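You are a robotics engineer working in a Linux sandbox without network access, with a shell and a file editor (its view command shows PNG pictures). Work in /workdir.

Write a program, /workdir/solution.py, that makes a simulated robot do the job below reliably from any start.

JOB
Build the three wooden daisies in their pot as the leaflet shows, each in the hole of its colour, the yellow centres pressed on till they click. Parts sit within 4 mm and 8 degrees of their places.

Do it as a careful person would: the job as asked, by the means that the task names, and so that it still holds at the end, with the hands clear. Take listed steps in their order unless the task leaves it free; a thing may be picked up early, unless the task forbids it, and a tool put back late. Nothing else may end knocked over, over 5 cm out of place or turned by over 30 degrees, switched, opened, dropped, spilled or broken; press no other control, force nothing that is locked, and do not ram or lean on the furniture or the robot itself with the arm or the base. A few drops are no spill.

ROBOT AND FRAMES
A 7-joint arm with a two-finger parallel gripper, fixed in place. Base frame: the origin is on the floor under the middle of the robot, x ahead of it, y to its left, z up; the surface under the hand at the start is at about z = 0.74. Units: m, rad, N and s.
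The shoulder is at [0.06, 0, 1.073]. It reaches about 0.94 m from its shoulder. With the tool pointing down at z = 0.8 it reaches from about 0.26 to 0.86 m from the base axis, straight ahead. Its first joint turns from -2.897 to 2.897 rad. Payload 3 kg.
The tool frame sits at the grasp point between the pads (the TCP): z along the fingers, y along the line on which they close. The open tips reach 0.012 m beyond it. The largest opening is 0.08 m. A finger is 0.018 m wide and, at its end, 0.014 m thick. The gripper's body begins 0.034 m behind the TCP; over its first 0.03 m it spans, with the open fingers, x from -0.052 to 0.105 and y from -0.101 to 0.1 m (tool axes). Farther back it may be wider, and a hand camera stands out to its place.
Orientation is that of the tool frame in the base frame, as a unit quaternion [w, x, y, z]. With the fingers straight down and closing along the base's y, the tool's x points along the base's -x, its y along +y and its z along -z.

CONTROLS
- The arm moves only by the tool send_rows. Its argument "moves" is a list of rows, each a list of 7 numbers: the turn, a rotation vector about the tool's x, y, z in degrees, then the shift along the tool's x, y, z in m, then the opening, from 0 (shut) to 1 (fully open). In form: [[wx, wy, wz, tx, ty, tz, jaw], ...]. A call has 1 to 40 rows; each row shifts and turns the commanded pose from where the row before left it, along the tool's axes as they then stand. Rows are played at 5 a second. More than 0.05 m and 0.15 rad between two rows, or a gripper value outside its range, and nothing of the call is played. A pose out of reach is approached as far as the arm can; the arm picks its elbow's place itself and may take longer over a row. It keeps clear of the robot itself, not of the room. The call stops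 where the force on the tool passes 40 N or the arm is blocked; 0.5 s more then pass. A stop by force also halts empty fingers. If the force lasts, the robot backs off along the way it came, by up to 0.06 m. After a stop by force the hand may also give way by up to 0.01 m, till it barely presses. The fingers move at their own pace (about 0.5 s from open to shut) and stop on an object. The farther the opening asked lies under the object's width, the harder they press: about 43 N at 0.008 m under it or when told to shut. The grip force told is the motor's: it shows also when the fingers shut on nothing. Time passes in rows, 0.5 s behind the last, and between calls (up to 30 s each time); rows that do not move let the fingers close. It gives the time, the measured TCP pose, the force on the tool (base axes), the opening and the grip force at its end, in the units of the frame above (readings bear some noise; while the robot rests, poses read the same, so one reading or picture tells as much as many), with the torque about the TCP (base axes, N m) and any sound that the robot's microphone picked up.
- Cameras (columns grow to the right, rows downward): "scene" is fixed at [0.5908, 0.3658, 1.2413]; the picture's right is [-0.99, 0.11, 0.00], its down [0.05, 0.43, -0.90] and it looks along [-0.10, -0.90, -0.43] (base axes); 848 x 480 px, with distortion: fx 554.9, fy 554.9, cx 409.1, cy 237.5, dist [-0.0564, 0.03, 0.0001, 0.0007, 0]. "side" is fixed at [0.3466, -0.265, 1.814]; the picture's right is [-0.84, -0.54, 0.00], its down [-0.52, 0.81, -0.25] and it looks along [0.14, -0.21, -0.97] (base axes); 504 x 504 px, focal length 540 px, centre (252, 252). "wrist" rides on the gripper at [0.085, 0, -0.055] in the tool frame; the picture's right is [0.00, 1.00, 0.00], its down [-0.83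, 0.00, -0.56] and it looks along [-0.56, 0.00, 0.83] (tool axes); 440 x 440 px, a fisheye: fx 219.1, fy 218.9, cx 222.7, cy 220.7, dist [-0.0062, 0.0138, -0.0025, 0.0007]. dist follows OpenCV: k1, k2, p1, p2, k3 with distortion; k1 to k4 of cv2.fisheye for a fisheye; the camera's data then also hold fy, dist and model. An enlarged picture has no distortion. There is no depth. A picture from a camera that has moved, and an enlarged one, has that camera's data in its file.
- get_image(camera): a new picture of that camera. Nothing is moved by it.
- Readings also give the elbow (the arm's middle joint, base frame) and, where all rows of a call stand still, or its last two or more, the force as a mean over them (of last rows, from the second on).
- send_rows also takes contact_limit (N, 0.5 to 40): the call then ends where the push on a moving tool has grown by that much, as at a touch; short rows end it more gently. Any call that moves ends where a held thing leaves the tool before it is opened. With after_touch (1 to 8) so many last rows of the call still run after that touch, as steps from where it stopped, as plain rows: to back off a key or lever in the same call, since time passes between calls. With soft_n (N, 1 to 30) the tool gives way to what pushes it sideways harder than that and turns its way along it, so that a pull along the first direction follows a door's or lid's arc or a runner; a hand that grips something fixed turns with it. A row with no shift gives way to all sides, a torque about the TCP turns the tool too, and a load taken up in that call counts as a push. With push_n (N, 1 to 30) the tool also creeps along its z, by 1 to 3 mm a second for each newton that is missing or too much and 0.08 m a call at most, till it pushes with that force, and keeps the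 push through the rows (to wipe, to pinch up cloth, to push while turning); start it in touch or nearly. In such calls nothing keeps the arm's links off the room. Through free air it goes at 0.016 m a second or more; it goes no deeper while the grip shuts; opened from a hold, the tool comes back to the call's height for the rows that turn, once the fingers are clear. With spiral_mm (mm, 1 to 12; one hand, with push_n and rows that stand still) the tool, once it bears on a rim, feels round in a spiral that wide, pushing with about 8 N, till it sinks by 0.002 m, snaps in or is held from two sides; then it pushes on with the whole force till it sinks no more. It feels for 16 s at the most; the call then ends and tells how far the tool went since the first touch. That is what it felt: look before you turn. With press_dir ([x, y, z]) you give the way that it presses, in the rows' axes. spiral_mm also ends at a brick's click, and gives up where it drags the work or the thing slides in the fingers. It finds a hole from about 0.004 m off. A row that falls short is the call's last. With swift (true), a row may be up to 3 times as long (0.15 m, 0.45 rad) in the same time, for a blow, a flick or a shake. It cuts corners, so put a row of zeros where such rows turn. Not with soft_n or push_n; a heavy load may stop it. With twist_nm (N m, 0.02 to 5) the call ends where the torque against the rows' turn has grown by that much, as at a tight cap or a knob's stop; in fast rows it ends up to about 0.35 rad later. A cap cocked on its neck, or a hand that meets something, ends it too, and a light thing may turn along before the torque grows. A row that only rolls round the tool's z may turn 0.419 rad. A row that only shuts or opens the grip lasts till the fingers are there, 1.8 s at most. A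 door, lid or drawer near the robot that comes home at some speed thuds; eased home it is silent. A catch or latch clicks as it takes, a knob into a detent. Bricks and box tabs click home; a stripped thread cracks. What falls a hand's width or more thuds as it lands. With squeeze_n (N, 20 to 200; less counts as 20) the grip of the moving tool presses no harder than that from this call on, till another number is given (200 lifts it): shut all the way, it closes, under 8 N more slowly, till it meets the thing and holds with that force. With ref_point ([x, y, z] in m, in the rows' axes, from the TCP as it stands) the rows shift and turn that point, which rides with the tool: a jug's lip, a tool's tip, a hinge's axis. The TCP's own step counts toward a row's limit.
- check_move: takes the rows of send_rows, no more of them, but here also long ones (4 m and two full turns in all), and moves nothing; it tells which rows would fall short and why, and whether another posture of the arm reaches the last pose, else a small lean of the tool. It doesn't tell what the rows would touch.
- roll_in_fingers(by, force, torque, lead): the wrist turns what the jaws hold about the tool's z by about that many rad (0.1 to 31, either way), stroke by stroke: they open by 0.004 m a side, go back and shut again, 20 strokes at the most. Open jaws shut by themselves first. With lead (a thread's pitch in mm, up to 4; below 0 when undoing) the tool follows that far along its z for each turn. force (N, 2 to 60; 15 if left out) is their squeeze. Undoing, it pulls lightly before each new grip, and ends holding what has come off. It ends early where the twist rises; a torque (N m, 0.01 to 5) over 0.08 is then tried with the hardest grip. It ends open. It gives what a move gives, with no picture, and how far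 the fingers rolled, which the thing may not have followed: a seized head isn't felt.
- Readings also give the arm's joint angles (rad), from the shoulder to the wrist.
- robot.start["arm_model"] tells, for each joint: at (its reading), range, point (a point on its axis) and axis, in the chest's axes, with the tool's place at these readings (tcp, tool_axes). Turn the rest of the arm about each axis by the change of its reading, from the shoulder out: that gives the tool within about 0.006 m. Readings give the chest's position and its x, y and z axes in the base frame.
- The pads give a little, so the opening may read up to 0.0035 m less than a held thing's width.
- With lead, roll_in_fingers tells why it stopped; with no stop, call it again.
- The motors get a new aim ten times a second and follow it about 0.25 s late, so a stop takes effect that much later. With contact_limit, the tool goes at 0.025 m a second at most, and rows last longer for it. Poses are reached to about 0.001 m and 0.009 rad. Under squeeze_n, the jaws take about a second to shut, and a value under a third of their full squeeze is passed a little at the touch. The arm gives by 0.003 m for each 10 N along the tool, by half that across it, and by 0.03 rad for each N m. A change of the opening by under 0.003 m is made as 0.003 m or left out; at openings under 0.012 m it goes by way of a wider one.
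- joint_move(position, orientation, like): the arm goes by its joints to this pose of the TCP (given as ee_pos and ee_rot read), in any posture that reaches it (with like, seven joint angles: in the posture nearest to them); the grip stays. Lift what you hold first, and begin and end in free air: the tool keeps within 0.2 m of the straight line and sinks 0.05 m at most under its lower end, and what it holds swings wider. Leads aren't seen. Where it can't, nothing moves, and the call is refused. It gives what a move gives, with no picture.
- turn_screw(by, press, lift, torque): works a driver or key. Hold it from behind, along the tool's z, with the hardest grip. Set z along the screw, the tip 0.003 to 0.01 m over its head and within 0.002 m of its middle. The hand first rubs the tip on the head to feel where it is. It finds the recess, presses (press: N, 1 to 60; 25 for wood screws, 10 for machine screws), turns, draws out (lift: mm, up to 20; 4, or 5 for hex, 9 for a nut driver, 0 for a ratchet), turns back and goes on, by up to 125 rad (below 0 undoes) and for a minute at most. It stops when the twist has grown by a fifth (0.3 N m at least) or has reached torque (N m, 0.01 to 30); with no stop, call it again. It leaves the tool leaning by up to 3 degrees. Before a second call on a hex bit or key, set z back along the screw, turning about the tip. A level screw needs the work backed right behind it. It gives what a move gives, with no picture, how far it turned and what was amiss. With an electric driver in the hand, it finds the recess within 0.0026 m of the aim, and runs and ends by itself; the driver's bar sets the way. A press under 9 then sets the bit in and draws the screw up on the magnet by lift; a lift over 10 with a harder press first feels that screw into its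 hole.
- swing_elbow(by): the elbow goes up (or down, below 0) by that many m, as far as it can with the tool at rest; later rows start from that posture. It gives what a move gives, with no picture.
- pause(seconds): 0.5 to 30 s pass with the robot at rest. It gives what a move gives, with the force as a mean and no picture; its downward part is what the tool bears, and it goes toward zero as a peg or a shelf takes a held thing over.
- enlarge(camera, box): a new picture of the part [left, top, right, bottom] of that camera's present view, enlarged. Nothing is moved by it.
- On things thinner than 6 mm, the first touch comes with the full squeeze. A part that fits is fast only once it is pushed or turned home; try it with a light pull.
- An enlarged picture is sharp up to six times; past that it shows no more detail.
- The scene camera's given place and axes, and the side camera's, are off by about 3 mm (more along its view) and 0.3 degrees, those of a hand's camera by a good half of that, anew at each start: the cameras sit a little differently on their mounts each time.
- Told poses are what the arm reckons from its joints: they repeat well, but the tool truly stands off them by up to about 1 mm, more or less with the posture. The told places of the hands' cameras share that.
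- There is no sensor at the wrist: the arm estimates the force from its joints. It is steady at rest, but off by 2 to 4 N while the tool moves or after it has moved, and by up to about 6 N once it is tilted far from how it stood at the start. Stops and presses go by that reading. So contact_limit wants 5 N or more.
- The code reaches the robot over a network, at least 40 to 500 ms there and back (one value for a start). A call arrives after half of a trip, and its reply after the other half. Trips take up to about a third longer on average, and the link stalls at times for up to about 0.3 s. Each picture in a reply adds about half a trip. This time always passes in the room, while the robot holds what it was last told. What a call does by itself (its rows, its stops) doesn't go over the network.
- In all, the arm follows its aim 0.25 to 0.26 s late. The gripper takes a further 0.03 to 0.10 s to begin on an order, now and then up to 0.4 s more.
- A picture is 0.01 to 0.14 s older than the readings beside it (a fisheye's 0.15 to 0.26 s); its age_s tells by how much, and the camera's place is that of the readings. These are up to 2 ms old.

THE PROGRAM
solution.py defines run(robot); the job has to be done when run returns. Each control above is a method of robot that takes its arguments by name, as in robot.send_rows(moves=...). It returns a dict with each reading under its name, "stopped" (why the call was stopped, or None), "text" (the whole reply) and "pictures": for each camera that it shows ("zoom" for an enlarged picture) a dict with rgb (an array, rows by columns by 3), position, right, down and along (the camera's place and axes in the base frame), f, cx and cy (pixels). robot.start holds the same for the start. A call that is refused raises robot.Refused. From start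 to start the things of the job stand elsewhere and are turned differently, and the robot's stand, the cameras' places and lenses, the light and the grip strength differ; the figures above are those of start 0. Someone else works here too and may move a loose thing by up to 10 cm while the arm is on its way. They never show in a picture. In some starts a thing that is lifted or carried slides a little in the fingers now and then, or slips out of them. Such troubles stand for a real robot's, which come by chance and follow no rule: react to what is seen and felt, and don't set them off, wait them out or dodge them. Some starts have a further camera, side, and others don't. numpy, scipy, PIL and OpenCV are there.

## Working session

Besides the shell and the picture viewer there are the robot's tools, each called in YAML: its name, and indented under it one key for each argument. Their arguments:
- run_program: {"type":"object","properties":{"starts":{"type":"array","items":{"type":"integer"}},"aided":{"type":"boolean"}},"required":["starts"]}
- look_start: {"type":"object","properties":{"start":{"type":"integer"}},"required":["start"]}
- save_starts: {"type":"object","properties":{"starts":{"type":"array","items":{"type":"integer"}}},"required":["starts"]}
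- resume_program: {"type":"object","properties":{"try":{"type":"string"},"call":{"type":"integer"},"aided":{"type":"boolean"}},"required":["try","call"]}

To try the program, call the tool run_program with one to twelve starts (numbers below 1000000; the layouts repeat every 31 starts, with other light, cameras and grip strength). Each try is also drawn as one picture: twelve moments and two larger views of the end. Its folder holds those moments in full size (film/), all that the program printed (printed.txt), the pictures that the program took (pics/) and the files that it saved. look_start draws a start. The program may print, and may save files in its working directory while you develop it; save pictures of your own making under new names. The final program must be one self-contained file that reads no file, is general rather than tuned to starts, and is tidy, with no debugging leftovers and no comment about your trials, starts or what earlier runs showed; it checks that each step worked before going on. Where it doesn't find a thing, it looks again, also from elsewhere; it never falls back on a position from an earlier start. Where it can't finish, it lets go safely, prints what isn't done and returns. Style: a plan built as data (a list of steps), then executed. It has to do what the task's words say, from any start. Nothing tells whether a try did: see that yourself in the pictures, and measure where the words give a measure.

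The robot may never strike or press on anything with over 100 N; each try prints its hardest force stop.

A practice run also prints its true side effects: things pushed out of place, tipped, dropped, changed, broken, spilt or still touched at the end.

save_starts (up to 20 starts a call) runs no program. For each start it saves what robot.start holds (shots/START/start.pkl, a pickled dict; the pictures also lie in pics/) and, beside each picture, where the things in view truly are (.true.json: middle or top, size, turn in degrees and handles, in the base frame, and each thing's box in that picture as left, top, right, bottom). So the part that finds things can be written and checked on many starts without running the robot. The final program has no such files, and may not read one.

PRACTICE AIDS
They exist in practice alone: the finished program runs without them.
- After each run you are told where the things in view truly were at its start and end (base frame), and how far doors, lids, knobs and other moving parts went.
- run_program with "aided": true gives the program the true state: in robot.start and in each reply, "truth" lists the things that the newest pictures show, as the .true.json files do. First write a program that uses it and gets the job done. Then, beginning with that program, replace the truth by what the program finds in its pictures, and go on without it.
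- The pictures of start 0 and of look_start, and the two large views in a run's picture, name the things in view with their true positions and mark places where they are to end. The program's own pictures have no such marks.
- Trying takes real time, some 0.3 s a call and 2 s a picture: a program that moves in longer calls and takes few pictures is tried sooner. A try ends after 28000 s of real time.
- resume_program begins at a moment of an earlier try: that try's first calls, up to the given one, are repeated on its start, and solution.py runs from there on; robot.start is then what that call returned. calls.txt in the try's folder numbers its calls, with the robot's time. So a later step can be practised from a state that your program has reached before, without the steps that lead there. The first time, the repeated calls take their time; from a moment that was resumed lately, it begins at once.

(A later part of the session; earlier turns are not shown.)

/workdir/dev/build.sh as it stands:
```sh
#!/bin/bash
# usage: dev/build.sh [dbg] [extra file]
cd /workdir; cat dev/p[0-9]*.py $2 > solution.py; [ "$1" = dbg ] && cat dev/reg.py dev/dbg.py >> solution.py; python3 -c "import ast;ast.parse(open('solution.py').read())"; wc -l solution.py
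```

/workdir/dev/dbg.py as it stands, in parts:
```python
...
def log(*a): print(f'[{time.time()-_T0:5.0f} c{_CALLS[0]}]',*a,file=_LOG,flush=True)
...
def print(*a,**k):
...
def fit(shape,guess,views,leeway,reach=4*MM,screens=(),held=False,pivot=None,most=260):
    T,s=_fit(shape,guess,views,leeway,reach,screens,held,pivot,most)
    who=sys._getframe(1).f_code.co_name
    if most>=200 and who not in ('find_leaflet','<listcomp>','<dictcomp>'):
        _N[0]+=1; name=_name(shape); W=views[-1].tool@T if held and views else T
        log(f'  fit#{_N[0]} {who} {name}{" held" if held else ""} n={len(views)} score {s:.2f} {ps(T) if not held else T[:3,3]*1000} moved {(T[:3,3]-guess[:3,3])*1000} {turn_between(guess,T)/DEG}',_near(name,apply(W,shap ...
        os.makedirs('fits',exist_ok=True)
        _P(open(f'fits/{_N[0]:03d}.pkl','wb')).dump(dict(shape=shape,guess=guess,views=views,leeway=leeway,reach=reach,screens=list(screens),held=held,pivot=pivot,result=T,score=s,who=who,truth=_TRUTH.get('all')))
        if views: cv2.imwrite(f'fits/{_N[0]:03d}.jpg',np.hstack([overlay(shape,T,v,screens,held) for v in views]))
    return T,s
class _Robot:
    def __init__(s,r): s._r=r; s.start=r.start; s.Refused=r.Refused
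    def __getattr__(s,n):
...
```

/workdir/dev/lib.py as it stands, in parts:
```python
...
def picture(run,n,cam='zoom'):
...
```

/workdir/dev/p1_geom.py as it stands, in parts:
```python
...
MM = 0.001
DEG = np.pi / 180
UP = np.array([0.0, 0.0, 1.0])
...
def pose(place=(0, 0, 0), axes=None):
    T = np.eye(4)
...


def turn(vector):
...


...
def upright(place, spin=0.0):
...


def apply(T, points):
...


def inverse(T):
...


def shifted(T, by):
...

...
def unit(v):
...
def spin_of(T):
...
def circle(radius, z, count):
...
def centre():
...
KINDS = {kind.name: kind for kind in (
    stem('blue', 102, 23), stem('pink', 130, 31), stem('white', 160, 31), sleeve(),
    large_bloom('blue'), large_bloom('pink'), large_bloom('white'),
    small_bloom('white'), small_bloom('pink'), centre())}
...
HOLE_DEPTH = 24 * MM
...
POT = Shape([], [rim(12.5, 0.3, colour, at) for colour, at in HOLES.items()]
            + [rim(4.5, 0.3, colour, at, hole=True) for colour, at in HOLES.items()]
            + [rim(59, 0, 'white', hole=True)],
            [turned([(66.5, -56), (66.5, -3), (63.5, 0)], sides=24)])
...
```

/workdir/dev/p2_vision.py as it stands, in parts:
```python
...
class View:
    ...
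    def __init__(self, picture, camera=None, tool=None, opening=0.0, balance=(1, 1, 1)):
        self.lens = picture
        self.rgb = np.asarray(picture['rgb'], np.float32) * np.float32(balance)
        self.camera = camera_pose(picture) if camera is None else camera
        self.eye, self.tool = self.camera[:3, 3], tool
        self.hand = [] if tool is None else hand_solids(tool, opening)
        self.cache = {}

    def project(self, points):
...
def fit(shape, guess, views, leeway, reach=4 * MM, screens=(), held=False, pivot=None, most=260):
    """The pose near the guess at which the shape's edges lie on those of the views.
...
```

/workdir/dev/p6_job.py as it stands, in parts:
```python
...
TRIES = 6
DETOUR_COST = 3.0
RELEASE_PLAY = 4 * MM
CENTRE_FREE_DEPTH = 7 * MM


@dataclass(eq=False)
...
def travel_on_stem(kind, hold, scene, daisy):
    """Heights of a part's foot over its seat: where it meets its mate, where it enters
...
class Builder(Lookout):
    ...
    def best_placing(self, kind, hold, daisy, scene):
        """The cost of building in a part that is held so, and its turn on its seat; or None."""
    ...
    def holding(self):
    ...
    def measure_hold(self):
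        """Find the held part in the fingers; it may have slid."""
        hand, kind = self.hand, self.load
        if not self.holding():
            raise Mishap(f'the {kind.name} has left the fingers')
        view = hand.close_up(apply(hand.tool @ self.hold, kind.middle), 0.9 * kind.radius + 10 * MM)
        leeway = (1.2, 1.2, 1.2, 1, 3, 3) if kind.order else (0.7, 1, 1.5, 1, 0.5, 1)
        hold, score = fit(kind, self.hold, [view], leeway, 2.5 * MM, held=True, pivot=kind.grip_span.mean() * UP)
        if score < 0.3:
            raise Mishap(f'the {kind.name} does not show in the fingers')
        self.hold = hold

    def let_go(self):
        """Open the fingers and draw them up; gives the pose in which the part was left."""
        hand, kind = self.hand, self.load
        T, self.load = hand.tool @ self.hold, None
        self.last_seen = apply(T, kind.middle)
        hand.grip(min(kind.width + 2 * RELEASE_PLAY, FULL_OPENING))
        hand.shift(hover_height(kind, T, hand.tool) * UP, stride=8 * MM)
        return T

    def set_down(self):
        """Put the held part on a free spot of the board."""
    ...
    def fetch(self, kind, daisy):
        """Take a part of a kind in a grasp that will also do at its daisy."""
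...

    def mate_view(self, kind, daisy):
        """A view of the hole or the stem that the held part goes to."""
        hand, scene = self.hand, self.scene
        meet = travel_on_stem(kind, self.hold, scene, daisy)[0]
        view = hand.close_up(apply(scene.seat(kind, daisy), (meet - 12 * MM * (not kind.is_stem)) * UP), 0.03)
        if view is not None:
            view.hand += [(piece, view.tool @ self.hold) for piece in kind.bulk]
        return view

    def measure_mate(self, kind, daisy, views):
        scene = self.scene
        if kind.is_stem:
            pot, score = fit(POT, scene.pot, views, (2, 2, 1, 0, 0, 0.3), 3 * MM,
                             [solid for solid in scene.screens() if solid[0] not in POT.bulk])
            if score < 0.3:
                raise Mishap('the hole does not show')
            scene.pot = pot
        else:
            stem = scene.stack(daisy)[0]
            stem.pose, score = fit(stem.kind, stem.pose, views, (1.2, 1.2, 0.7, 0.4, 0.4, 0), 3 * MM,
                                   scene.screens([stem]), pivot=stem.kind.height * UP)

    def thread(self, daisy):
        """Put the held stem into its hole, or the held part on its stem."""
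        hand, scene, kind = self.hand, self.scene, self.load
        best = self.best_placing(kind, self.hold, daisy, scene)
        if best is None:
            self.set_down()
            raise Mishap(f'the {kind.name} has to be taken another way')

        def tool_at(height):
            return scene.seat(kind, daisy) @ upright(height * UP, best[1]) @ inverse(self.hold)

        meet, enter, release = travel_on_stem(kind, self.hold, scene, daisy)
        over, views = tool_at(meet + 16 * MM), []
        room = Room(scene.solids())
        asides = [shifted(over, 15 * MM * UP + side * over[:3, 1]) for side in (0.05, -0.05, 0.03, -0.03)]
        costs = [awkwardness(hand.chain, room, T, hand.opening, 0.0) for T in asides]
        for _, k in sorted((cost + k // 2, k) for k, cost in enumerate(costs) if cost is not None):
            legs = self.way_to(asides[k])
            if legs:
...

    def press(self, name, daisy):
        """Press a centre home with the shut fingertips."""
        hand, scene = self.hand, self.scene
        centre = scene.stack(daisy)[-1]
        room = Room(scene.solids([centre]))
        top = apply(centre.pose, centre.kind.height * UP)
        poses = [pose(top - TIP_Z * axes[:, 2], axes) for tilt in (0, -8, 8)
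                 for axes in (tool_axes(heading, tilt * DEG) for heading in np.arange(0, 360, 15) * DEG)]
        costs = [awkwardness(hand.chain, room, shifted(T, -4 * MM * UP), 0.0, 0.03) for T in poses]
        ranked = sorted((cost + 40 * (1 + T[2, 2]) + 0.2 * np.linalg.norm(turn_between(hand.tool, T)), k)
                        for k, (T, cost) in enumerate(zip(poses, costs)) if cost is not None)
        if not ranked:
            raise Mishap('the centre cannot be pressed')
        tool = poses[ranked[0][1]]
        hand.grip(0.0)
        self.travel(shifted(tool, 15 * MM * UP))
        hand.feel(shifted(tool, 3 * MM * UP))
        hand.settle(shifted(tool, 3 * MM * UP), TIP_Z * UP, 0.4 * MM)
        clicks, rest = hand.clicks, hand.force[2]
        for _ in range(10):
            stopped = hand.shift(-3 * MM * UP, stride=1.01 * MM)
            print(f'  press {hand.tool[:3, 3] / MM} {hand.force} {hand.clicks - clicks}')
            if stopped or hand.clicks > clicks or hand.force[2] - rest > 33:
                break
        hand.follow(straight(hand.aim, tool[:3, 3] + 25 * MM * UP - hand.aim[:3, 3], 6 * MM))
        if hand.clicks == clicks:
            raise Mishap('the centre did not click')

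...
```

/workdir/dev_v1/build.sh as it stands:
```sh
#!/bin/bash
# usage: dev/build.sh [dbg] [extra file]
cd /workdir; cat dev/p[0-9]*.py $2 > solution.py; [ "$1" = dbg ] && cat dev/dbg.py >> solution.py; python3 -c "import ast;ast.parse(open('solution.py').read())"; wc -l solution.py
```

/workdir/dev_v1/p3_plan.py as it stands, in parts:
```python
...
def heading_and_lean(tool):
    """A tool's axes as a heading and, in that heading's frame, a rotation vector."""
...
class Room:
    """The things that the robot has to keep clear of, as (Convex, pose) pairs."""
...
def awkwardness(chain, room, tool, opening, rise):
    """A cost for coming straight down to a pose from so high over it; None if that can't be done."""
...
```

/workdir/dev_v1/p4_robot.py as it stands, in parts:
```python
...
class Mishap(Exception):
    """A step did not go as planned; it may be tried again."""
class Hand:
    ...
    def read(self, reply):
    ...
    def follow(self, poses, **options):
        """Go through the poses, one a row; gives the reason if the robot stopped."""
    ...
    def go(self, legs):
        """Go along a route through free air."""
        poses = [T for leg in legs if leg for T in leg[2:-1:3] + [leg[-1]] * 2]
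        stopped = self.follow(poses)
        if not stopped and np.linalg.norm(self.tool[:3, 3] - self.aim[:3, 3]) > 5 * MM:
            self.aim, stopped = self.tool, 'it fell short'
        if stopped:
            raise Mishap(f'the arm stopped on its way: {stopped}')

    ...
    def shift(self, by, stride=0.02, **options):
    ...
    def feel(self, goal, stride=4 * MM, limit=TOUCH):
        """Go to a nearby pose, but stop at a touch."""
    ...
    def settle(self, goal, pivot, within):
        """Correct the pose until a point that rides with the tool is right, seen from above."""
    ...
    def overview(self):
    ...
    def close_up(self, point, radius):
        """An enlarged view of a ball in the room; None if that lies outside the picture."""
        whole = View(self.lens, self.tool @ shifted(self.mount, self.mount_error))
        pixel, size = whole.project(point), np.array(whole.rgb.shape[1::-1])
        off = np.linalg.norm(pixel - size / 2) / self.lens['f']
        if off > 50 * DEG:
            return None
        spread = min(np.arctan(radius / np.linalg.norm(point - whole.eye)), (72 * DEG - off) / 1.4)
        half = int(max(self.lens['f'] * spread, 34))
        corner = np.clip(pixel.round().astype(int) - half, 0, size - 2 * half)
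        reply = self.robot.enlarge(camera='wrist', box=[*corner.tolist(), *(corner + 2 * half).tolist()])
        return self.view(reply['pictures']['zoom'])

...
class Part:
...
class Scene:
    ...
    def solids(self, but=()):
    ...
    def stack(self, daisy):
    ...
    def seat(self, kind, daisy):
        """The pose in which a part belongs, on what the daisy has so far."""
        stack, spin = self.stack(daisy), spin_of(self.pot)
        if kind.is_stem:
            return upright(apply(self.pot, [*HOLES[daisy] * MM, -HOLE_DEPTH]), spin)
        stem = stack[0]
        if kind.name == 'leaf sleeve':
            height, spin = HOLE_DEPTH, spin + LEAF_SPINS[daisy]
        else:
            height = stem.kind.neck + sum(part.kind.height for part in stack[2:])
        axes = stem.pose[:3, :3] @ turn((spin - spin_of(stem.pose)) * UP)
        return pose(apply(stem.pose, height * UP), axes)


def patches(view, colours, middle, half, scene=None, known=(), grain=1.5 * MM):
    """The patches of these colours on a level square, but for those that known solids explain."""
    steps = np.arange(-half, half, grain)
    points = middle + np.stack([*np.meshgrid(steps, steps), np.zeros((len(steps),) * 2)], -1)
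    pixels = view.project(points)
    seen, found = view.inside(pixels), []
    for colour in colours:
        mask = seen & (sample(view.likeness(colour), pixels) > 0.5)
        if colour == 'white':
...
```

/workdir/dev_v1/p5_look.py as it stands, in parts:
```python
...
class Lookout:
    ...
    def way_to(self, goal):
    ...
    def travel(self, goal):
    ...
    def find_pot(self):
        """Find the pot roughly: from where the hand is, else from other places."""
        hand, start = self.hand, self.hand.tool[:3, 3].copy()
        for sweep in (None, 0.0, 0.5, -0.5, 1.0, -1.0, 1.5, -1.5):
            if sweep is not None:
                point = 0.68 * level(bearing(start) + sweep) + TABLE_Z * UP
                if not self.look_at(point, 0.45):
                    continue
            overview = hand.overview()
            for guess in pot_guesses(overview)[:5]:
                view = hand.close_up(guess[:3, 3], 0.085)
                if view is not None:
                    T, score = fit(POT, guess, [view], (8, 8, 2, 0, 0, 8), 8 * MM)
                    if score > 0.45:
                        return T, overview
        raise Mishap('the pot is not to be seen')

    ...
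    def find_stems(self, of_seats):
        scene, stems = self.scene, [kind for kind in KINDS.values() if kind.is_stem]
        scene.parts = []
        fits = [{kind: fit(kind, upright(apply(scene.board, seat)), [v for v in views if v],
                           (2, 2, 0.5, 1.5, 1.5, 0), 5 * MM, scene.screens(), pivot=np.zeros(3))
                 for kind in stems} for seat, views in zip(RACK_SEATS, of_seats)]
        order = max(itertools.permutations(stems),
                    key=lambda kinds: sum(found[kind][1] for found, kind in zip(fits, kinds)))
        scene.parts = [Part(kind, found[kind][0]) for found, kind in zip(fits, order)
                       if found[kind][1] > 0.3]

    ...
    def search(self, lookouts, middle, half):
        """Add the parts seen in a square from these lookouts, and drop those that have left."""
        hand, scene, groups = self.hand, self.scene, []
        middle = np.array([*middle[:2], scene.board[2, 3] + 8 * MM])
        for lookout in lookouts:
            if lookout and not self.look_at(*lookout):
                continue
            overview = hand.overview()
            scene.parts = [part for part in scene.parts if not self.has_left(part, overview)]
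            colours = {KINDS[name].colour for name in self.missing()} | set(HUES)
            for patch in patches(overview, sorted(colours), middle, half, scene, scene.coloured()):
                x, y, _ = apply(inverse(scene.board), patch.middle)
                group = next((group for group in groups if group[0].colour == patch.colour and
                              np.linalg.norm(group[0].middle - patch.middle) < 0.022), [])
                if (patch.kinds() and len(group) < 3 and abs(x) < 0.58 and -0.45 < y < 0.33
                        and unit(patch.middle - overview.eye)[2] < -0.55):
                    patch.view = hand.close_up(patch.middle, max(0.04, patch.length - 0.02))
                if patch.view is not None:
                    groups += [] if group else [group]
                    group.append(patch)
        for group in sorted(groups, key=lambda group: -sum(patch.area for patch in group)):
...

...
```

```bash
cd /workdir && python3 - <<'EOF'
s=open('dev/p2_vision.py').read()
s+='''

def best_fit(shape, guesses, *arguments, **options):
    """The best of the fits from several guesses, of which the first is the likeliest."""
    fits = [fit(shape, guess, *arguments, **options) for guess in guesses]
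    return max(fits, key=lambda entry: entry[1] * (1.12 if entry is fits[0] else 1))
'''
open('dev/p2_vision.py','w').write(s)

s=open('dev/p4_robot.py').read()
s=s.replace("""        return pose(apply(stem.pose, height * UP), axes)

""","""        return pose(apply(stem.pose, height * UP), axes)

    def lean(self, daisy, point):
        \"\"\"Tip a daisy in its hole, so that its axis passes through a point.\"\"\"
        stem = self.stack(daisy)[0].pose
        axes = turn(np.cross(stem[:3, 2], unit(point - stem[:3, 3]))) @ stem[:3, :3]
        change = pose(stem[:3, 3], axes) @ inverse(stem)
        for part in self.stack(daisy):
            part.pose = change @ part.pose

""")
s=s.replace("poses = [T for leg in legs if leg for T in leg[2:-1:3] + [leg[-1]] * 2]\n        stopped = self.follow(poses)","poses = [T for leg in legs if leg for T in leg[2:-1:3] + [leg[-1]] * 2]\n        stopped = self.follow(poses + poses[-1:])")
s=s.replace('''"""An enlarged view of a ball in the room; None if that lies outside the picture."""''','''"""An enlarged view of a ball in the room; the whole picture if that lies at its edge."""''')
s=s.replace("""        if off > 50 * DEG:
            return None
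""","""        if off > 50 * DEG:
            return self.overview()
""")
open('dev/p4_robot.py','w').write(s)

s=open('dev/p5_look.py').read()
s=s.replace("""                view = hand.close_up(guess[:3, 3], 0.085)
                if view is not None:
                    T, score = fit(POT, guess, [view], (8, 8, 2, 0, 0, 8), 8 * MM)
                    if score > 0.45:
                        return T, overview
""","""                view = hand.close_up(guess[:3, 3], 0.085)
                T, score = fit(POT, guess, [view], (8, 8, 2, 0, 0, 8), 8 * MM)
                if score > 0.45 and view.enlarged:
                    return T, overview
""")
s=s.replace("[v for v in views if v],","views,")
s=s.replace("if patch.view is not None:","if patch.view is not None and patch.view.enlarged:")
open('dev/p5_look.py','w').write(s)
s=open('dev/p2_vision.py').read()
s=s.replace("""        self.cache = {}
""","""        self.enlarged, self.cache = picture.get('model') != 'fisheye', {}
""")
open('dev/p2_vision.py','w').write(s)

s=open('dev/p6_job.py').read()
s=s.replace("DETOUR_COST = 3.0","DETOUR_COST = 6.0")
s=s.replace("CENTRE_FREE_DEPTH = 7 * MM\n","CENTRE_FREE_DEPTH = 7 * MM\nNUDGES = np.array([(0, 0), (1.6, 0), (-1.6, 0), (0, 1.5), (0, -1.5), (3.2, 0), (-3.2, 0)]) * MM\n")
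old=s[s.index("        view = hand.close_up(apply(hand.tool @ self.hold, kind.middle)"):s.index("    def let_go")]
s=s.replace(old,"""        view = hand.close_up(apply(hand.tool @ self.hold, kind.middle), 0.9 * kind.radius + 12 * MM)
        pivot = kind.grip_span.mean() * UP
        about, down = pose(apply(self.hold, pivot)), -hand.tool[2, :3] * [1, 0, 1]
        guesses = [shifted(about @ pose(axes=turn([0, tip * DEG, 0])) @ inverse(about) @ self.hold,
                           slide * MM * down)
                   for slide in (0, 3, 6.5) for tip in ((0, -3, 3) if kind.is_stem else (0, -9, 9))]
        leeway = (1.2, 1.2, 1.2, 1, 3, 3) if kind.order else (0.7, 1, 1.5, 1, 0.5, 1)
        hold, score = best_fit(kind, guesses, [view], leeway, 2.5 * MM, held=True, pivot=pivot)
        if score < 0.3:
            raise Mishap(f'the {kind.name} does not show in the fingers')
        self.hold = hold

""")
old=s[s.index("    def mate_view"):s.index("    def press(")]
s=s.replace(old,'''    def mate_view(self, kind, daisy):
        """A view of the hole or the stem that the held part goes to."""
        hand, scene = self.hand, self.scene
        meet = travel_on_stem(kind, self.hold, scene, daisy)[0]
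        view = hand.close_up(apply(scene.seat(kind, daisy), (meet - 12 * MM * (not kind.is_stem)) * UP), 0.032)
        view.hand += [(piece, view.tool @ self.hold) for piece in kind.bulk]
        return view

    def measure_pot(self, views):
        scene = self.scene
        screens = [(piece, T) for piece, T in scene.screens() if piece not in POT.bulk]
        pot, score = fit(POT, scene.pot, views, (2, 2, 0.3, 0, 0, 0.3), 3 * MM, screens)
        if score < 0.3:
            raise Mishap('the hole does not show')
        scene.pot = pot

    def measure_daisy(self, daisy, views):
        """Find how a stem leans in its hole: by its top bloom, or by itself if it has none."""
        scene = self.scene
        stem, *rest = scene.stack(daisy)
        top = next((part for part in rest[::-1] if part.kind.name.endswith('bloom')), stem)
        plumb, pivot = upright(stem.pose[:3, 3], spin_of(stem.pose)), top.kind.height * UP
        leans = [(0, 0, 0), *circle(1.4 * DEG, 0, 4)]
        guesses = [top.pose] + [plumb @ pose(axes=turn(lean)) @ inverse(stem.pose) @ top.pose
                                for lean in leans]
        leeway = (1.2, 1.2, 0, 0.3, 0.3, 0) if top is stem else (1.5, 1.5, 0.3, 1, 1, 3)
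        T, score = best_fit(top.kind, guesses, views, leeway, 2 * MM, scene.screens([top, stem]), pivot=pivot)
        if score < 0.25:
            raise Mishap(f'the {top.kind.name} does not show')
        scene.lean(daisy, apply(T, pivot))

    def come_to_mate(self, kind, daisy, over):
        """Go to a pose over the held part's seat, and measure that from there and from beside."""
        hand, room, views = self.hand, Room(self.scene.solids()), []
        asides = [shifted(over, 15 * MM * UP + side * over[:3, 1]) for side in (0.05, -0.05, 0.03, -0.03)]
        costs = [awkwardness(hand.chain, room, T, hand.opening, 0.0) for T in asides]
        for _, k in sorted((cost + k // 2, k) for k, cost in enumerate(costs) if cost is not None):
            legs = self.way_to(asides[k])
            if legs:
                hand.go(legs)
                views.append(self.mate_view(kind, daisy))
                break
        self.travel(over)
        views.append(self.mate_view(kind, daisy))
        if kind.is_stem:
            self.measure_pot(views)
        else:
            self.measure_daisy(daisy, views)

    def thread(self, daisy):
        """Put the held stem into its hole, or the held part on its stem."""
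        hand, scene, kind = self.hand, self.scene, self.load
        best = self.best_placing(kind, self.hold, daisy, scene)
        if best is None:
            self.set_down()
            raise Mishap(f'the {kind.name} has to be taken another way')

        def tool_at(height, nudge=(0, 0)):
            tool = scene.seat(kind, daisy) @ upright(height * UP, best[1]) @ inverse(self.hold)
            return shifted(tool, turn(heading_and_lean(tool)[0] * UP) @ [*nudge, 0])

        def height_of_foot():
            if not self.holding():
                raise Mishap(f'the {kind.name} has left the fingers')
            return (inverse(scene.seat(kind, daisy)) @ hand.tool @ self.hold)[2, 3]

        meet, enter, release = travel_on_stem(kind, self.hold, scene, daisy)
        self.come_to_mate(kind, daisy, tool_at(meet + 16 * MM))
        for mouth in sorted({meet, enter}, reverse=True):
            for nudge in NUDGES:
                if mouth == meet:
                    self.measure_hold()
                if not hand.feel(tool_at(mouth + 3.5 * MM, nudge)):
                    hand.settle(tool_at(mouth + 3.5 * MM, nudge), self.hold[:3, 3], 0.3 * MM)
                    hand.feel(tool_at(mouth - 5.5 * MM, nudge), stride=2.3 * MM)
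                print(f'  nudge {nudge / MM} reached {(height_of_foot() - mouth) / MM:.1f}')
                if height_of_foot() < mouth - 3.5 * MM:
                    break
                hand.shift((mouth + 6 * MM - height_of_foot()) * UP, stride=4 * MM)
            else:
                raise Mishap(f'the {kind.name} did not go in')
        if not kind.is_stem:
            scene.lean(daisy, scene.stack(daisy)[0].pose[:3, 3] + UP)
        hand.feel(tool_at(release - 1.5 * MM, nudge), stride=3 * MM)
        print(f'  reached {height_of_foot() / MM:.1f} of {release / MM:.1f}')
        height_of_foot()
        self.let_go()

    def confirm(self, kind, daisy):
        """Look whether a part sits on its seat, and if so count it as built in."""
        scene = self.scene
        seat = scene.seat(kind, daisy)
        view = self.hand.close_up(apply(seat, kind.middle), kind.radius + 8 * MM)
        if kind.is_stem:
            T, score = fit(kind, seat, [view], (0.5, 0.5, 1, 0.7, 0.7, 0), 3 * MM, scene.screens(), pivot=HOLE_DEPTH * UP)
        else:
            T, score = fit(kind, seat, [view], (1, 1, 2, 1, 1, 6), 4 * MM, scene.screens())
        if score < 0.25:
            raise Mishap(f'the {kind.name} does not show on its seat')
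        scene.parts.append(Part(kind, seat @ upright((0, 0, 0), spin_of(T) - spin_of(seat)), daisy))

    def mount(self, name, daisy):
        kind = KINDS[name]
        if self.load is None:
            self.fetch(kind, daisy)
        self.thread(daisy)
        self.confirm(kind, daisy)

''')
s=s.replace("""            stopped = hand.shift(-3 * MM * UP, stride=1.01 * MM)
""","""            drift = (hand.tool[:3, 3] - tool[:3, 3]) * [1, 1, 0]
            stopped = hand.shift(-3 * MM * UP - drift, stride=1.1 * MM)
""")
s=s.replace("top = apply(centre.pose, centre.kind.height * UP)","top = apply(centre.pose, (centre.kind.height + 2 * MM) * UP)")
s=s.replace("shifted(T, -4 * MM * UP), 0.0, 0.03)","shifted(T, -5 * MM * UP), 0.0, 0.03)")
open('dev/p6_job.py','w').write(s)

s=open('dev/dbg.py').read()
s=s.replace("""    who=sys._getframe(1).f_code.co_name
    if most>=200 and who not in ('find_leaflet','<listcomp>','<dictcomp>'):
""","""    who=sys._getframe(1).f_code.co_name
    if most>=200 and who not in ('find_leaflet','<listcomp>','<dictcomp>','best_fit'): _report(who,shape,guess,views,leeway,reach,screens,held,pivot,T,s)
    return T,s
_best=best_fit
def best_fit(shape,guesses,views,leeway,reach=4*MM,screens=(),held=False,pivot=None):
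    T,s=_best(shape,guesses,views,leeway,reach,screens,held,pivot)
    _report(sys._getframe(1).f_code.co_name,shape,guesses[0],views,leeway,reach,screens,held,pivot,T,s); return T,s
def _report(who,shape,guess,views,leeway,reach,screens,held,pivot,T,s):
    if 1:
""").replace("""for v in views]))
    return T,s
""","""for v in views]))
""")
open('dev/dbg.py','w').write(s)
EOF
dev/build.sh dbg; cat > lg.sh <<'EOF'
#!/bin/bash
# lg.sh run from-pattern [to-pattern]: condensed log
awk -v a="$2" -v b="${3:-ZZZZ}" '$0~a{on=1} on&&$0~b&&!($0~a){exit} on' /workdir/runs/$1*/log.txt | grep -v "route to.*\]\|squeeze_n.*\]  $\|rows .* {} .*\]  $" | sed 's/np.float64//g; s/ q \[[^]]*\]//; s/contact_limit/cl/; s/  */ /g; s/(true yaw/(yaw/' | cut -c1-${W:-200}
EOF
chmod +x lg.sh
```

```text
1828 solution.py
```

run_program:
  starts: [2,3,7,14]
  aided: true

```text
start 2: the program ran to its end; ended at 281 s after 217 calls; force stops 0; side effects: none; picture: runs/014_start2/film.png
truly, at the start (base frame, m): short stem middle [0.75, 0.07, 0.804], turned -90.0 degrees; leaf sleeve middle [0.745, -0.043, 0.762], turned 61.0 degrees; large blue bloom middle [0.762, -0.206, 0.756], turned 158.0 degrees; medium stem middle [0.75, 0.14, 0.818], turned -90.0 degrees; leaf sleeve middle [0.64, 0.14, 0.762], turned 0.0 degrees; large pink bloom middle [0.616, -0.394, 0.756], turned -93.0 degrees; small white bloom middle [0.635, -0.24, 0.759], turned -90.0 degrees; long stem middle [0.75, 0.21, 0.833], turned -90.0 degrees; leaf sleeve middle [0.808, 0.181, 0.762], turned 109.0 degrees; large white bloom middle [0.699, -0.402, 0.756], turned 27.0 degrees; small pink bloom middle [0.635, -0.325, 0.759], turned -90.0 degrees; daisy centre middle [0.538, -0.224, 0.756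], turned -47.0 degrees; daisy centre middle [0.441, 0.206, 0.748], turned 73.0 degrees; daisy centre middle [0.338, 0.105, 0.747], turned -17.0 degrees; daisy pot middle [0.63, -0.08, 0.777], turned -90.0 degrees; daisy work board middle [0.65, -0.08, 0.756], turned -90.0 degrees
truly, at the end (base frame, m): short stem middle [0.609, -0.115, 0.832], turned -105.0 degrees; leaf sleeve middle [0.609, -0.045, 0.818], turned 150.0 degrees; large blue bloom middle [0.762, -0.206, 0.756], turned 158.0 degrees; medium stem middle [0.61, -0.045, 0.846], turned -105.0 degrees; leaf sleeve middle [0.61, -0.115, 0.818], turned 90.0 degrees; large pink bloom middle [0.616, -0.394, 0.756], turned -93.0 degrees; small white bloom middle [0.635, -0.24, 0.759], turned -90.0 degrees; long stem middle [0.67, -0.08, 0.861], turned -120.0 degrees; leaf sleeve middle [0.855, 0.175, 0.748], turned 170.0 degrees; large white bloom middle [0.699, -0.402, 0.756], turned 28.0 degrees; small pink bloom middle [0.635, -0.325, 0.759], turned -90.0 degrees; daisy centre middle [0.538, -0.224, 0.756], turned -47.0 degrees; daisy centre middle [0.441, 0.206, 0.748], turned 73.0 degrees; daisy centre middle [0.338, 0.105, 0.747], turned -17.0 degrees
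mount the leaf sleeve of the blue daisy: the arm stopped on its way: stopped in row 14: the held thing left the tool; the commanded pose is now the measured one
mount the leaf sleeve of the white daisy: no grasp can be reached
mount the leaf sleeve of the white daisy: no grasp can be reached
mount the leaf sleeve of the white daisy: no grasp can be reached
mount the leaf sleeve of the white daisy: no grasp can be reached
mount the leaf sleeve of the white daisy: no grasp can be reached
mount the leaf sleeve of the white daisy: no grasp can be reached
Not done: mount the leaf sleeve of the white daisy; mount the large blue bloom of the blue daisy; mount the large pink bloom of the pink daisy; mount the large white bloom of the white daisy; mount the small white bloom of the pink daisy; mount the small pink bloom of the white daisy; mount the yellow centre of the blue daisy; press the yellow centre of the blue daisy; mount the yellow centre of the pink daisy; press the yellow centre of the pink daisy; mount the yellow centre of the white daisy; press the yellow centre of the white daisy; withdraw

start 3: the program ran to its end; ended at 603 s after 458 calls; force stops 0; side effects: none; picture: runs/014_start3/film.png
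truly, at the start (base frame, m): short stem middle [0.75, 0.27, 0.804], turned -90.0 degrees; leaf sleeve middle [0.705, 0.273, 0.762], turned -57.0 degrees; large blue bloom middle [0.767, 0.106, 0.756], turned -146.0 degrees; medium stem middle [0.75, 0.34, 0.818], turned -90.0 degrees; leaf sleeve middle [0.625, 0.324, 0.762], turned -101.0 degrees; large pink bloom middle [0.69, -0.186, 0.756], turned -83.0 degrees; small white bloom middle [0.635, -0.04, 0.759], turned -90.0 degrees; long stem middle [0.75, 0.41, 0.833], turned -90.0 degrees; leaf sleeve middle [0.64, 0.459, 0.762], turned 16.0 degrees; large white bloom middle [0.682, -0.299, 0.752], turned -4.0 degrees; small pink bloom middle [0.635, -0.125, 0.759], turned -90.0 degrees; daisy centre middle [0.509, 0.083, 0.756], turned -128.0 degrees; daisy centre middle [0.53, 0.355, 0.756], turned 31.0 degrees; daisy centre middle [0.372, 0.303, 0.747], turned -115.0 degrees; daisy pot middle [0.63, 0.12, 0.777], turned -90.0 degrees; daisy work board middle [0.65, 0.12, 0.756], turned -90.0 degrees
truly, at the end (base frame, m): short stem middle [0.61, 0.085, 0.832], turned -114.0 degrees; leaf sleeve middle [0.671, 0.121, 0.818], turned 31.0 degrees; large blue bloom middle [0.609, 0.085, 0.867], turned 90.0 degrees; medium stem middle [0.61, 0.155, 0.846], turned -105.0 degrees; leaf sleeve middle [0.61, 0.155, 0.818], turned -30.0 degrees; large pink bloom middle [0.61, 0.155, 0.887], turned 18.0 degrees; small white bloom middle [0.61, 0.155, 0.898], turned -45.0 degrees; long stem middle [0.67, 0.12, 0.861], turned -120.0 degrees; leaf sleeve middle [0.61, 0.085, 0.818], turned 90.0 degrees; large white bloom middle [0.67, 0.12, 0.917], turned 90.0 degrees; small pink bloom middle [0.671, 0.12,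 0.928], turned -45.0 degrees; daisy centre middle [0.61, 0.085, 0.882], turned 39.0 degrees; daisy centre middle [0.61, 0.155, 0.91], turned 19.0 degrees; daisy centre middle [0.372, 0.303, 0.747], turned -115.0 degrees; daisy pot middle [0.63, 0.12, 0.777], turned -90.0 degrees; daisy work board middle [0.65, 0.12, 0.756], turned -90.0 degrees
mount the large white bloom of the white daisy: the fingers touched something over the large white bloom
mount the yellow centre of the white daisy: no grasp can be reached
mount the yellow centre of the white daisy: no grasp can be reached
mount the yellow centre of the white daisy: no grasp can be reached
mount the yellow centre of the white daisy: no grasp can be reached
mount the yellow centre of the white daisy: no grasp can be reached
mount the yellow centre of the white daisy: no grasp can be reached
Not done: mount the yellow centre of the white daisy; press the yellow centre of the white daisy; withdraw

start 7: the program ran to its end; ended at 788 s after 573 calls; force stops 0; side effects: none; picture: runs/014_start7/film.png
truly, at the start (base frame, m): short stem middle [0.8, 0.07, 0.804], turned -90.0 degrees; leaf sleeve middle [0.751, 0.085, 0.762], turned 31.0 degrees; large blue bloom middle [0.823, -0.022, 0.756], turned 48.0 degrees; medium stem middle [0.8, 0.14, 0.818], turned -90.0 degrees; leaf sleeve middle [0.847, -0.105, 0.762], turned -76.0 degrees; large pink bloom middle [0.752, -0.486, 0.756], turned -103.0 degrees; small white bloom middle [0.685, -0.24, 0.759], turned -90.0 degrees; long stem middle [0.8, 0.21, 0.833], turned -90.0 degrees; leaf sleeve middle [0.857, 0.259, 0.762], turned -134.0 degrees; large white bloom middle [0.861, -0.353, 0.756], turned -99.0 degrees; small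 pink bloom middle [0.685, -0.325, 0.759], turned -90.0 degrees; daisy centre middle [0.59, 0.07, 0.756], turned -90.0 degrees; daisy centre middle [0.51, 0.197, 0.747], turned -132.0 degrees; daisy centre middle [0.59, 0.21, 0.756], turned -90.0 degrees; daisy pot middle [0.68, -0.08, 0.777], turned -90.0 degrees; daisy work board middle [0.7, -0.08, 0.756], turned -90.0 degrees
truly, at the end (base frame, m): short stem middle [0.66, -0.114, 0.832], turned -105.0 degrees; leaf sleeve middle [0.66, -0.044, 0.818], turned -31.0 degrees; large blue bloom middle [0.659, -0.114, 0.867], turned -90.0 degrees; medium stem middle [0.659, -0.044, 0.846], turned -105.0 degrees; leaf sleeve middle [0.66, -0.115, 0.818], turned -90.0 degrees; large pink bloom middle [0.66, -0.044, 0.887], turned 53.0 degrees; small white bloom middle [0.66, -0.043, 0.898], turned 180.0 degrees; long stem middle [0.72, -0.08, 0.861], turned -87.0 degrees; leaf sleeve middle [0.72, -0.08, 0.818], turned -151.0 degrees; large white bloom middle [0.72, -0.079, 0.917], turned 18.0 degrees; small pink bloom middle [0.72, -0.079, 0.928], turned -91.0 degrees; daisy centre middle [0.659, -0.043, 0.911], turned -117.0 degrees; daisy centre middle [0.51, 0.197, 0.747], turned -132.0 degrees; daisy centre middle [0.66, -0.114, 0.882], turned 33.0 degrees; daisy pot middle [0.68, -0.08, 0.777], turned -90.0 degrees; daisy work board middle [0.7, -0.08, 0.756], turned -90.0 degrees
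mount the yellow centre of the pink daisy: the arm stopped on its way: it fell short
press the yellow centre of the pink daisy: the centre did not click
press the yellow centre of the pink daisy: the centre did not click
press the yellow centre of the pink daisy: the centre did not click
press the yellow centre of the pink daisy: the centre did not click
press the yellow centre of the pink daisy: the centre did not click
press the yellow centre of the pink daisy: the centre did not click
Not done: press the yellow centre of the pink daisy; mount the yellow centre of the white daisy; press the yellow centre of the white daisy; withdraw

start 14: the program ran to its end; ended at 632 s after 455 calls; force stops 0; side effects: none; picture: runs/014_start14/film.png
truly, at the start (base frame, m): short stem middle [0.75, 0.22, 0.804], turned -90.0 degrees; leaf sleeve middle [0.767, 0.063, 0.762], turned -34.0 degrees; large blue bloom middle [0.756, -0.054, 0.756], turned -50.0 degrees; medium stem middle [0.75, 0.29, 0.818], turned -90.0 degrees; leaf sleeve middle [0.655, 0.279, 0.762], turned 178.0 degrees; large pink bloom middle [0.817, -0.199, 0.756], turned -12.0 degrees; small white bloom middle [0.635, -0.09, 0.759], turned -90.0 degrees; long stem middle [0.75, 0.36, 0.833], turned -90.0 degrees; leaf sleeve middle [0.812, 0.408, 0.762], turned -147.0 degrees; large white bloom middle [0.625, -0.301, 0.756], turned 126.0 degrees; small pink bloom middle [0.635, -0.175, 0.759], turned -90.0 degrees; daisy centre middle [0.5, -0.04, 0.756], turned 158.0 degrees; daisy centre middle [0.498, 0.309, 0.756], turned 87.0 degrees; daisy centre middle [0.551, 0.365, 0.756], turned 115.0 degrees; daisy pot middle [0.63, 0.07, 0.777], turned -90.0 degrees; daisy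 work board middle [0.65, 0.07, 0.756], turned -90.0 degrees
truly, at the end (base frame, m): short stem middle [0.61, 0.035, 0.832], turned -105.0 degrees; leaf sleeve middle [0.669, 0.07, 0.818], turned 30.0 degrees; large blue bloom middle [0.61, 0.035, 0.867], turned -18.0 degrees; medium stem middle [0.61, 0.105, 0.846], turned -104.0 degrees; leaf sleeve middle [0.61, 0.035, 0.818], turned 90.0 degrees; large pink bloom middle [0.61, 0.105, 0.887], turned 54.0 degrees; small white bloom middle [0.609, 0.104, 0.898], turned -45.0 degrees; long stem middle [0.669, 0.069, 0.861], turned -120.0 degrees; leaf sleeve middle [0.609, 0.105, 0.818], turned 150.0 degrees; large white bloom middle [0.668, 0.067, 0.917], turned 163.0 degrees; small pink bloom middle [0.667, 0.067, 0.928], turned -44.0 degrees; daisy centre middle [0.667, 0.067, 0.94], turned -154.0 degrees; daisy centre middle [0.61, 0.105, 0.91], turned 44.0 degrees; daisy centre middle [0.61, 0.035, 0.882], turned -141.0 degrees; daisy pot middle [0.63, 0.07, 0.777], turned -90.0 degrees; daisy work board middle [0.65, 0.07, 0.756], turned -90.0 degrees
The three daisies are built.
```

```bash
cd /workdir && ./lg.sh 014_start2 "STEP mount the leaf sleeve of the blue" | head -70
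```

```text
[ 174 c120] === STEP mount the leaf sleeve of the blue daisy
[ 177 c120] choices leaf sleeve [-37.19 96.16 13.19] 8 [((0.9), -22, False), ((1.0), -22, False), ((1.3), -22, False), ((1.3), -15, False)] 3.2s
[ 182 c120] choices leaf sleeve [-220.53 -8.71 12.83] 11 [((0.5), 0, False), ((0.6), 0, False), ((0.6), 0, False), ((0.6), 0, False)] 4.3s
[ 185 c120] choices leaf sleeve [-261.45 158.13 13.02] 5 [((0.4), 0, False), ((0.6), 0, False), ((0.6), 7, False), ((0.6), 7, False)] 3.2s
[ 192 c123] fit#50 refit leaf sleeve n=1 score 0.61 [808.3 180.7 747.7] lean 0.3 spin 109.5 moved [ 0.64 -0.89 -0.26] [-0.17 -0.19 0.12] err [ 0.31 -0.32 -1.28] (yaw 109.0 tilt 0)
[ 192 c123] fit#51 refit leaf sleeve n=1 score 0.61 [808.3 180.5 747.9] lean 0.0 spin 109.5 moved [-0. -0.21 -0.11] [-0. -0. -0.04] err [ 0.33 -0.48 -1.15] (yaw 109.0 tilt 0)
[ 194 c125] rows 6 {'cl': 6} -> [807.8 180.9 773.9] F [-0.8, 0.2, 0.4] open 0.0259 0.0 
[ 196 c130] rows 1 {'cl': 6} -> [808.4 180.3 770.3] F [0.1, -0.2, 1.3] open 0.0259 0.0 
[ 199 c133] fit#52 measure_hold leaf sleeve held n=1 score 0.63 [-0.97 0.06 22.44] moved [-0.9 -0.05 -0.01] [-0.15 -0.36 -0.51] err [ 0.21 0.05 -1.25] (yaw 109.0 tilt 0)
[ 203 c134] rows 27 {} -> [750.9 64. 991.4] F [1.1, 0.8, 0.0] open 0.0 27.6 stopped in row 14: the held thing left the tool; the commanded pose is now the measured one thud
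[ 203 c134] PRINT mount the leaf sleeve of the blue daisy: the arm stopped on its way: stopped in row 14: the held thing left the tool; the commanded pose is now the measured one
[ 208 c136] choices leaf sleeve [-37.19 96.16 13.19] 8 [((0.9), -22, False), ((1.0), -22, False), ((1.3), -22, False), ((1.3), -15, False)] 3.2s
[ 212 c136] choices leaf sleeve [-220.53 -8.71 12.83] 11 [((0.5), 0, False), ((0.6), 0, False), ((0.6), 0, False), ((0.6), 0, False)] 4.2s
[ 217 c139] fit#53 refit leaf sleeve n=1 score 0.63 [640.6 140.1 748.2] lean 0.3 spin -180.0 moved [-0.19 -0.77 0.38] [0.02 0.35 0.28] err [ 0.56 0.08 -0.82] (yaw 0.0 tilt 0)
[ 217 c139] fit#54 refit leaf sleeve n=1 score 0.62 [640.5 140.1 748.2] lean 0.0 spin -180.0 moved [-0.18 0.02 0.24] [-0. 0. 0.] err [ 0.46 0.1 -0.8 ] (yaw 0.0 tilt 0)
[ 218 c141] rows 6 {'cl': 6} -> [640.1 140.8 773.7] F [-0.3, -0.3, 0.5] open 0.0259 0.1 
[ 219 c143] rows 2 {'cl': 6} -> [640.1 140.4 770.6] F [0.3, -0.5, 0.6] open 0.0259 0.1 
[ 223 c146] fit#55 measure_hold leaf sleeve held n=1 score 0.60 [-0.6 0.05 22.59] moved [-0.26 0.2 0.19] [-0.59 0.33 -0.66] err [ 0.6 -0.33 -1.14] (yaw -1.0 tilt 1)
[ 233 c150] fit#56 measure_daisy blue stem n=2 score 0.69 [ 610.1 -115.2 779.7] lean 0.0 spin -90.1 moved [-0.95 -0.71 0. ] [ 0.02 -0.05 -0. ] err [ 1.08 -0.21 -1.3 ] (yaw -105.0 tilt 0)
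[ 234 c151] fit#57 measure_hold leaf sleeve held n=1 score 0.60 [-0.77 0.24 22.7 ] moved [-0.17 0.19 0.11] [-0.55 0.09 -0.01] err [ 0.8 -0.09 -0.85] (yaw 91.0 tilt 0)
[ 235 c152] rows 3 {'cl': 6} -> [ 610.1 -116. 908.5] F [0.0, 0.2, 0.0] open 0.0151 35.8 
[ 237 c154] rows 4 {'cl': 6} -> [ 609.8 -116.1 899. ] F [0.0, -0.1, 0.4] open 0.0151 35.9 
[ 237 c154] PRINT nudge [0. 0.] reached -5.4
[ 238 c155] rows 4 {'cl': 6} -> [ 609.6 -115.6 885.2] F [-0.4, 0.4, 0.3] open 0.0151 35.9 
[ 240 c157] rows 5 {'cl': 6} -> [ 609.6 -115.9 875.4] F [0.1, 0.3, 0.4] open 0.0151 36.2 
[ 240 c157] PRINT nudge [0. 0.] reached -6.0
[ 242 c158] rows 8 {'cl': 6} -> [ 610.8 -115.4 852.3] F [0.2, -0.3, 0.0] open 0.0151 36.0 
[ 242 c158] PRINT reached 25.9 of 27.4
[ 245 c161] fit#58 confirm leaf sleeve n=1 score 0.72 [ 610.9 -115.4 804. ] lean 0.4 spin -89.3 moved [-0.12 -0.85 0.35] [0.06 0.36 0.32] err [ 0.91 -0.47 -0.95] (yaw 90.0 tilt 0)
[ 245 c161] === STEP mount the leaf sleeve of the pink daisy
[ 248 c161] choices leaf sleeve [-37.19 96.16 13.19] 13 [((1.2), -22, False), ((1.2), -22, False), ((1.3), -22, False), ((1.3), -15, False)] 3.3s
[ 253 c164] fit#59 refit leaf sleeve n=1 score 0.66 [744.9 -42.8 748.1] lean 0.1 spin 61.5 moved [-0.65 -0.25 -0.06] [-0.05 -0.05 0.05] err [-0.14 0.16 -0.9 ] (yaw 62.0 tilt 0)
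[ 253 c164] fit#60 refit leaf sleeve n=1 score 0.66 [744.9 -42.8 748. ] lean 0.0 spin 61.5 moved [-0. 0. 0.08] [-0. -0. -0.01] err [-0.12 0.17 -0.96] (yaw 62.0 tilt 0)
[ 255 c166] rows 6 {'cl': 6} -> [746.6 -42.4 776.7] F [0.9, -0.9, -0.7] open 0.0271 0.1 
[ 257 c171] rows 1 {'cl': 6} -> [746.7 -42.3 773. ] F [0.9, -0.2, -0.8] open 0.0271 0.0 
[ 260 c174] fit#61 measure_hold leaf sleeve held n=1 score 0.70 [-8.58 -0.09 23.87] moved [-0.49 -0.06 0.42] [-0.23 -0.18 0.13] err [-0.33 0.23 -1.05] (yaw 62.0 tilt 0)
[ 267 c178] fit#62 measure_daisy pink stem n=2 score 0.63 [611.5 -46.6 780.9] lean 0.3 spin -89.5 moved [ 1.19 -1.43 0. ] [ 0.18 -0.19 -0. ] err [ 1.34 -1.43 -0.14] (yaw -105.0 tilt 0)
[ 269 c179] fit#63 measure_hold leaf sleeve held n=1 score 0.72 [-8.66 0.06 24.01] moved [-0.08 0.16 0.13] [ 0.31 -0.56 3.66] err [ 1.56 -0.61 -0.59] (yaw 154.0 tilt 0)
[ 270 c180] rows 4 {'cl': 6} -> [610.8 -45.4 939.5] F [0.1, 1.5, -0.1] open 0.0146 36.5 
[ 277 c189] rows 5 {'cl': 6} -> [610.8 -45. 930.5] F [-0.1, 0.7, 0.5] open 0.0146 36.3 
[ 277 c189] PRINT nudge [0. 0.] reached -5.8
[ 279 c190] rows 6 {'cl': 6} -> [610. -45.5 908.7] F [-0.1, 0.8, 0.1] open 0.0146 36.0 
[ 285 c196] rows 4 {'cl': 6} -> [609.6 -45.4 899.8] F [0.7, 0.1, 0.6] open 0.0146 36.1 
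[ 285 c196] PRINT nudge [0. 0.] reached -5.5
[ 289 c197] rows 7 {'cl': 6} -> [610.5 -42.9 882. ] F [0.3, 0.3, 0.3] open 0.0146 36.1 
[ 289 c197] PRINT reached 51.7 of 52.7
[ 292 c200] fit#64 confirm leaf sleeve n=1 score 0.64 [610.5 -45.5 804.9] lean 0.1 spin -29.9 moved [ 0.13 -0.25 0.07] [ 0.08 -0.03 -0.22] err [ 1.46 -0.48 -0.07] (yaw 150.0 tilt 0)
[ 292 c200] === STEP mount the leaf sleeve of the white daisy
[ 305 c211] fit#65 refit leaf sleeve n=1 score 0.62 [859.6 189.7 745.4] lean 89.4 spin -10.2 moved [ 0.32 0.28 -0.3 ] [ 0.18 0.04 -0.27] err [ 2.28 1.88 -2.48] (yaw 170.0 tilt 90)
[ 305 c211] identify green 1 at [-248.28 199.92 8. ] area 655 len 30 -> leaf sleeve 1.5s
[ 305 c211] choices leaf sleeve [-256.75 207.72 -2.44] 0 [] 0.1s
[ 305 c211] PRINT mount the leaf sleeve of the white daisy: no grasp can be reached
[ 306 c212] choices leaf sleeve [-256.75 207.72 -2.44] 0 [] 0.1s
[ 306 c212] PRINT mount the leaf sleeve of the white daisy: no grasp can be reached
[ 307 c213] choices leaf sleeve [-256.75 207.72 -2.44] 0 [] 0.1s
[ 307 c213] PRINT mount the leaf sleeve of the white daisy: no grasp can be reached
[ 308 c214] choices leaf sleeve [-256.75 207.72 -2.44] 0 [] 0.1s
[ 308 c214] PRINT mount the leaf sleeve of the white daisy: no grasp can be reached
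[ 309 c215] choices leaf sleeve [-256.75 207.72 -2.44] 0 [] 0.1s
[ 309 c215] PRINT mount the leaf sleeve of the white daisy: no grasp can be reached
[ 309 c216] choices leaf sleeve [-256.75 207.72 -2.44] 0 [] 0.1s
[ 309 c216] PRINT mount the leaf sleeve of the white daisy: no grasp can be reached
[ 310 c217] PRINT Not done: mount the leaf sleeve of the white daisy; mount the large blue bloom of the blue daisy; mount the large pink bloom of the pink daisy; mount the large white bloom of the whi
```

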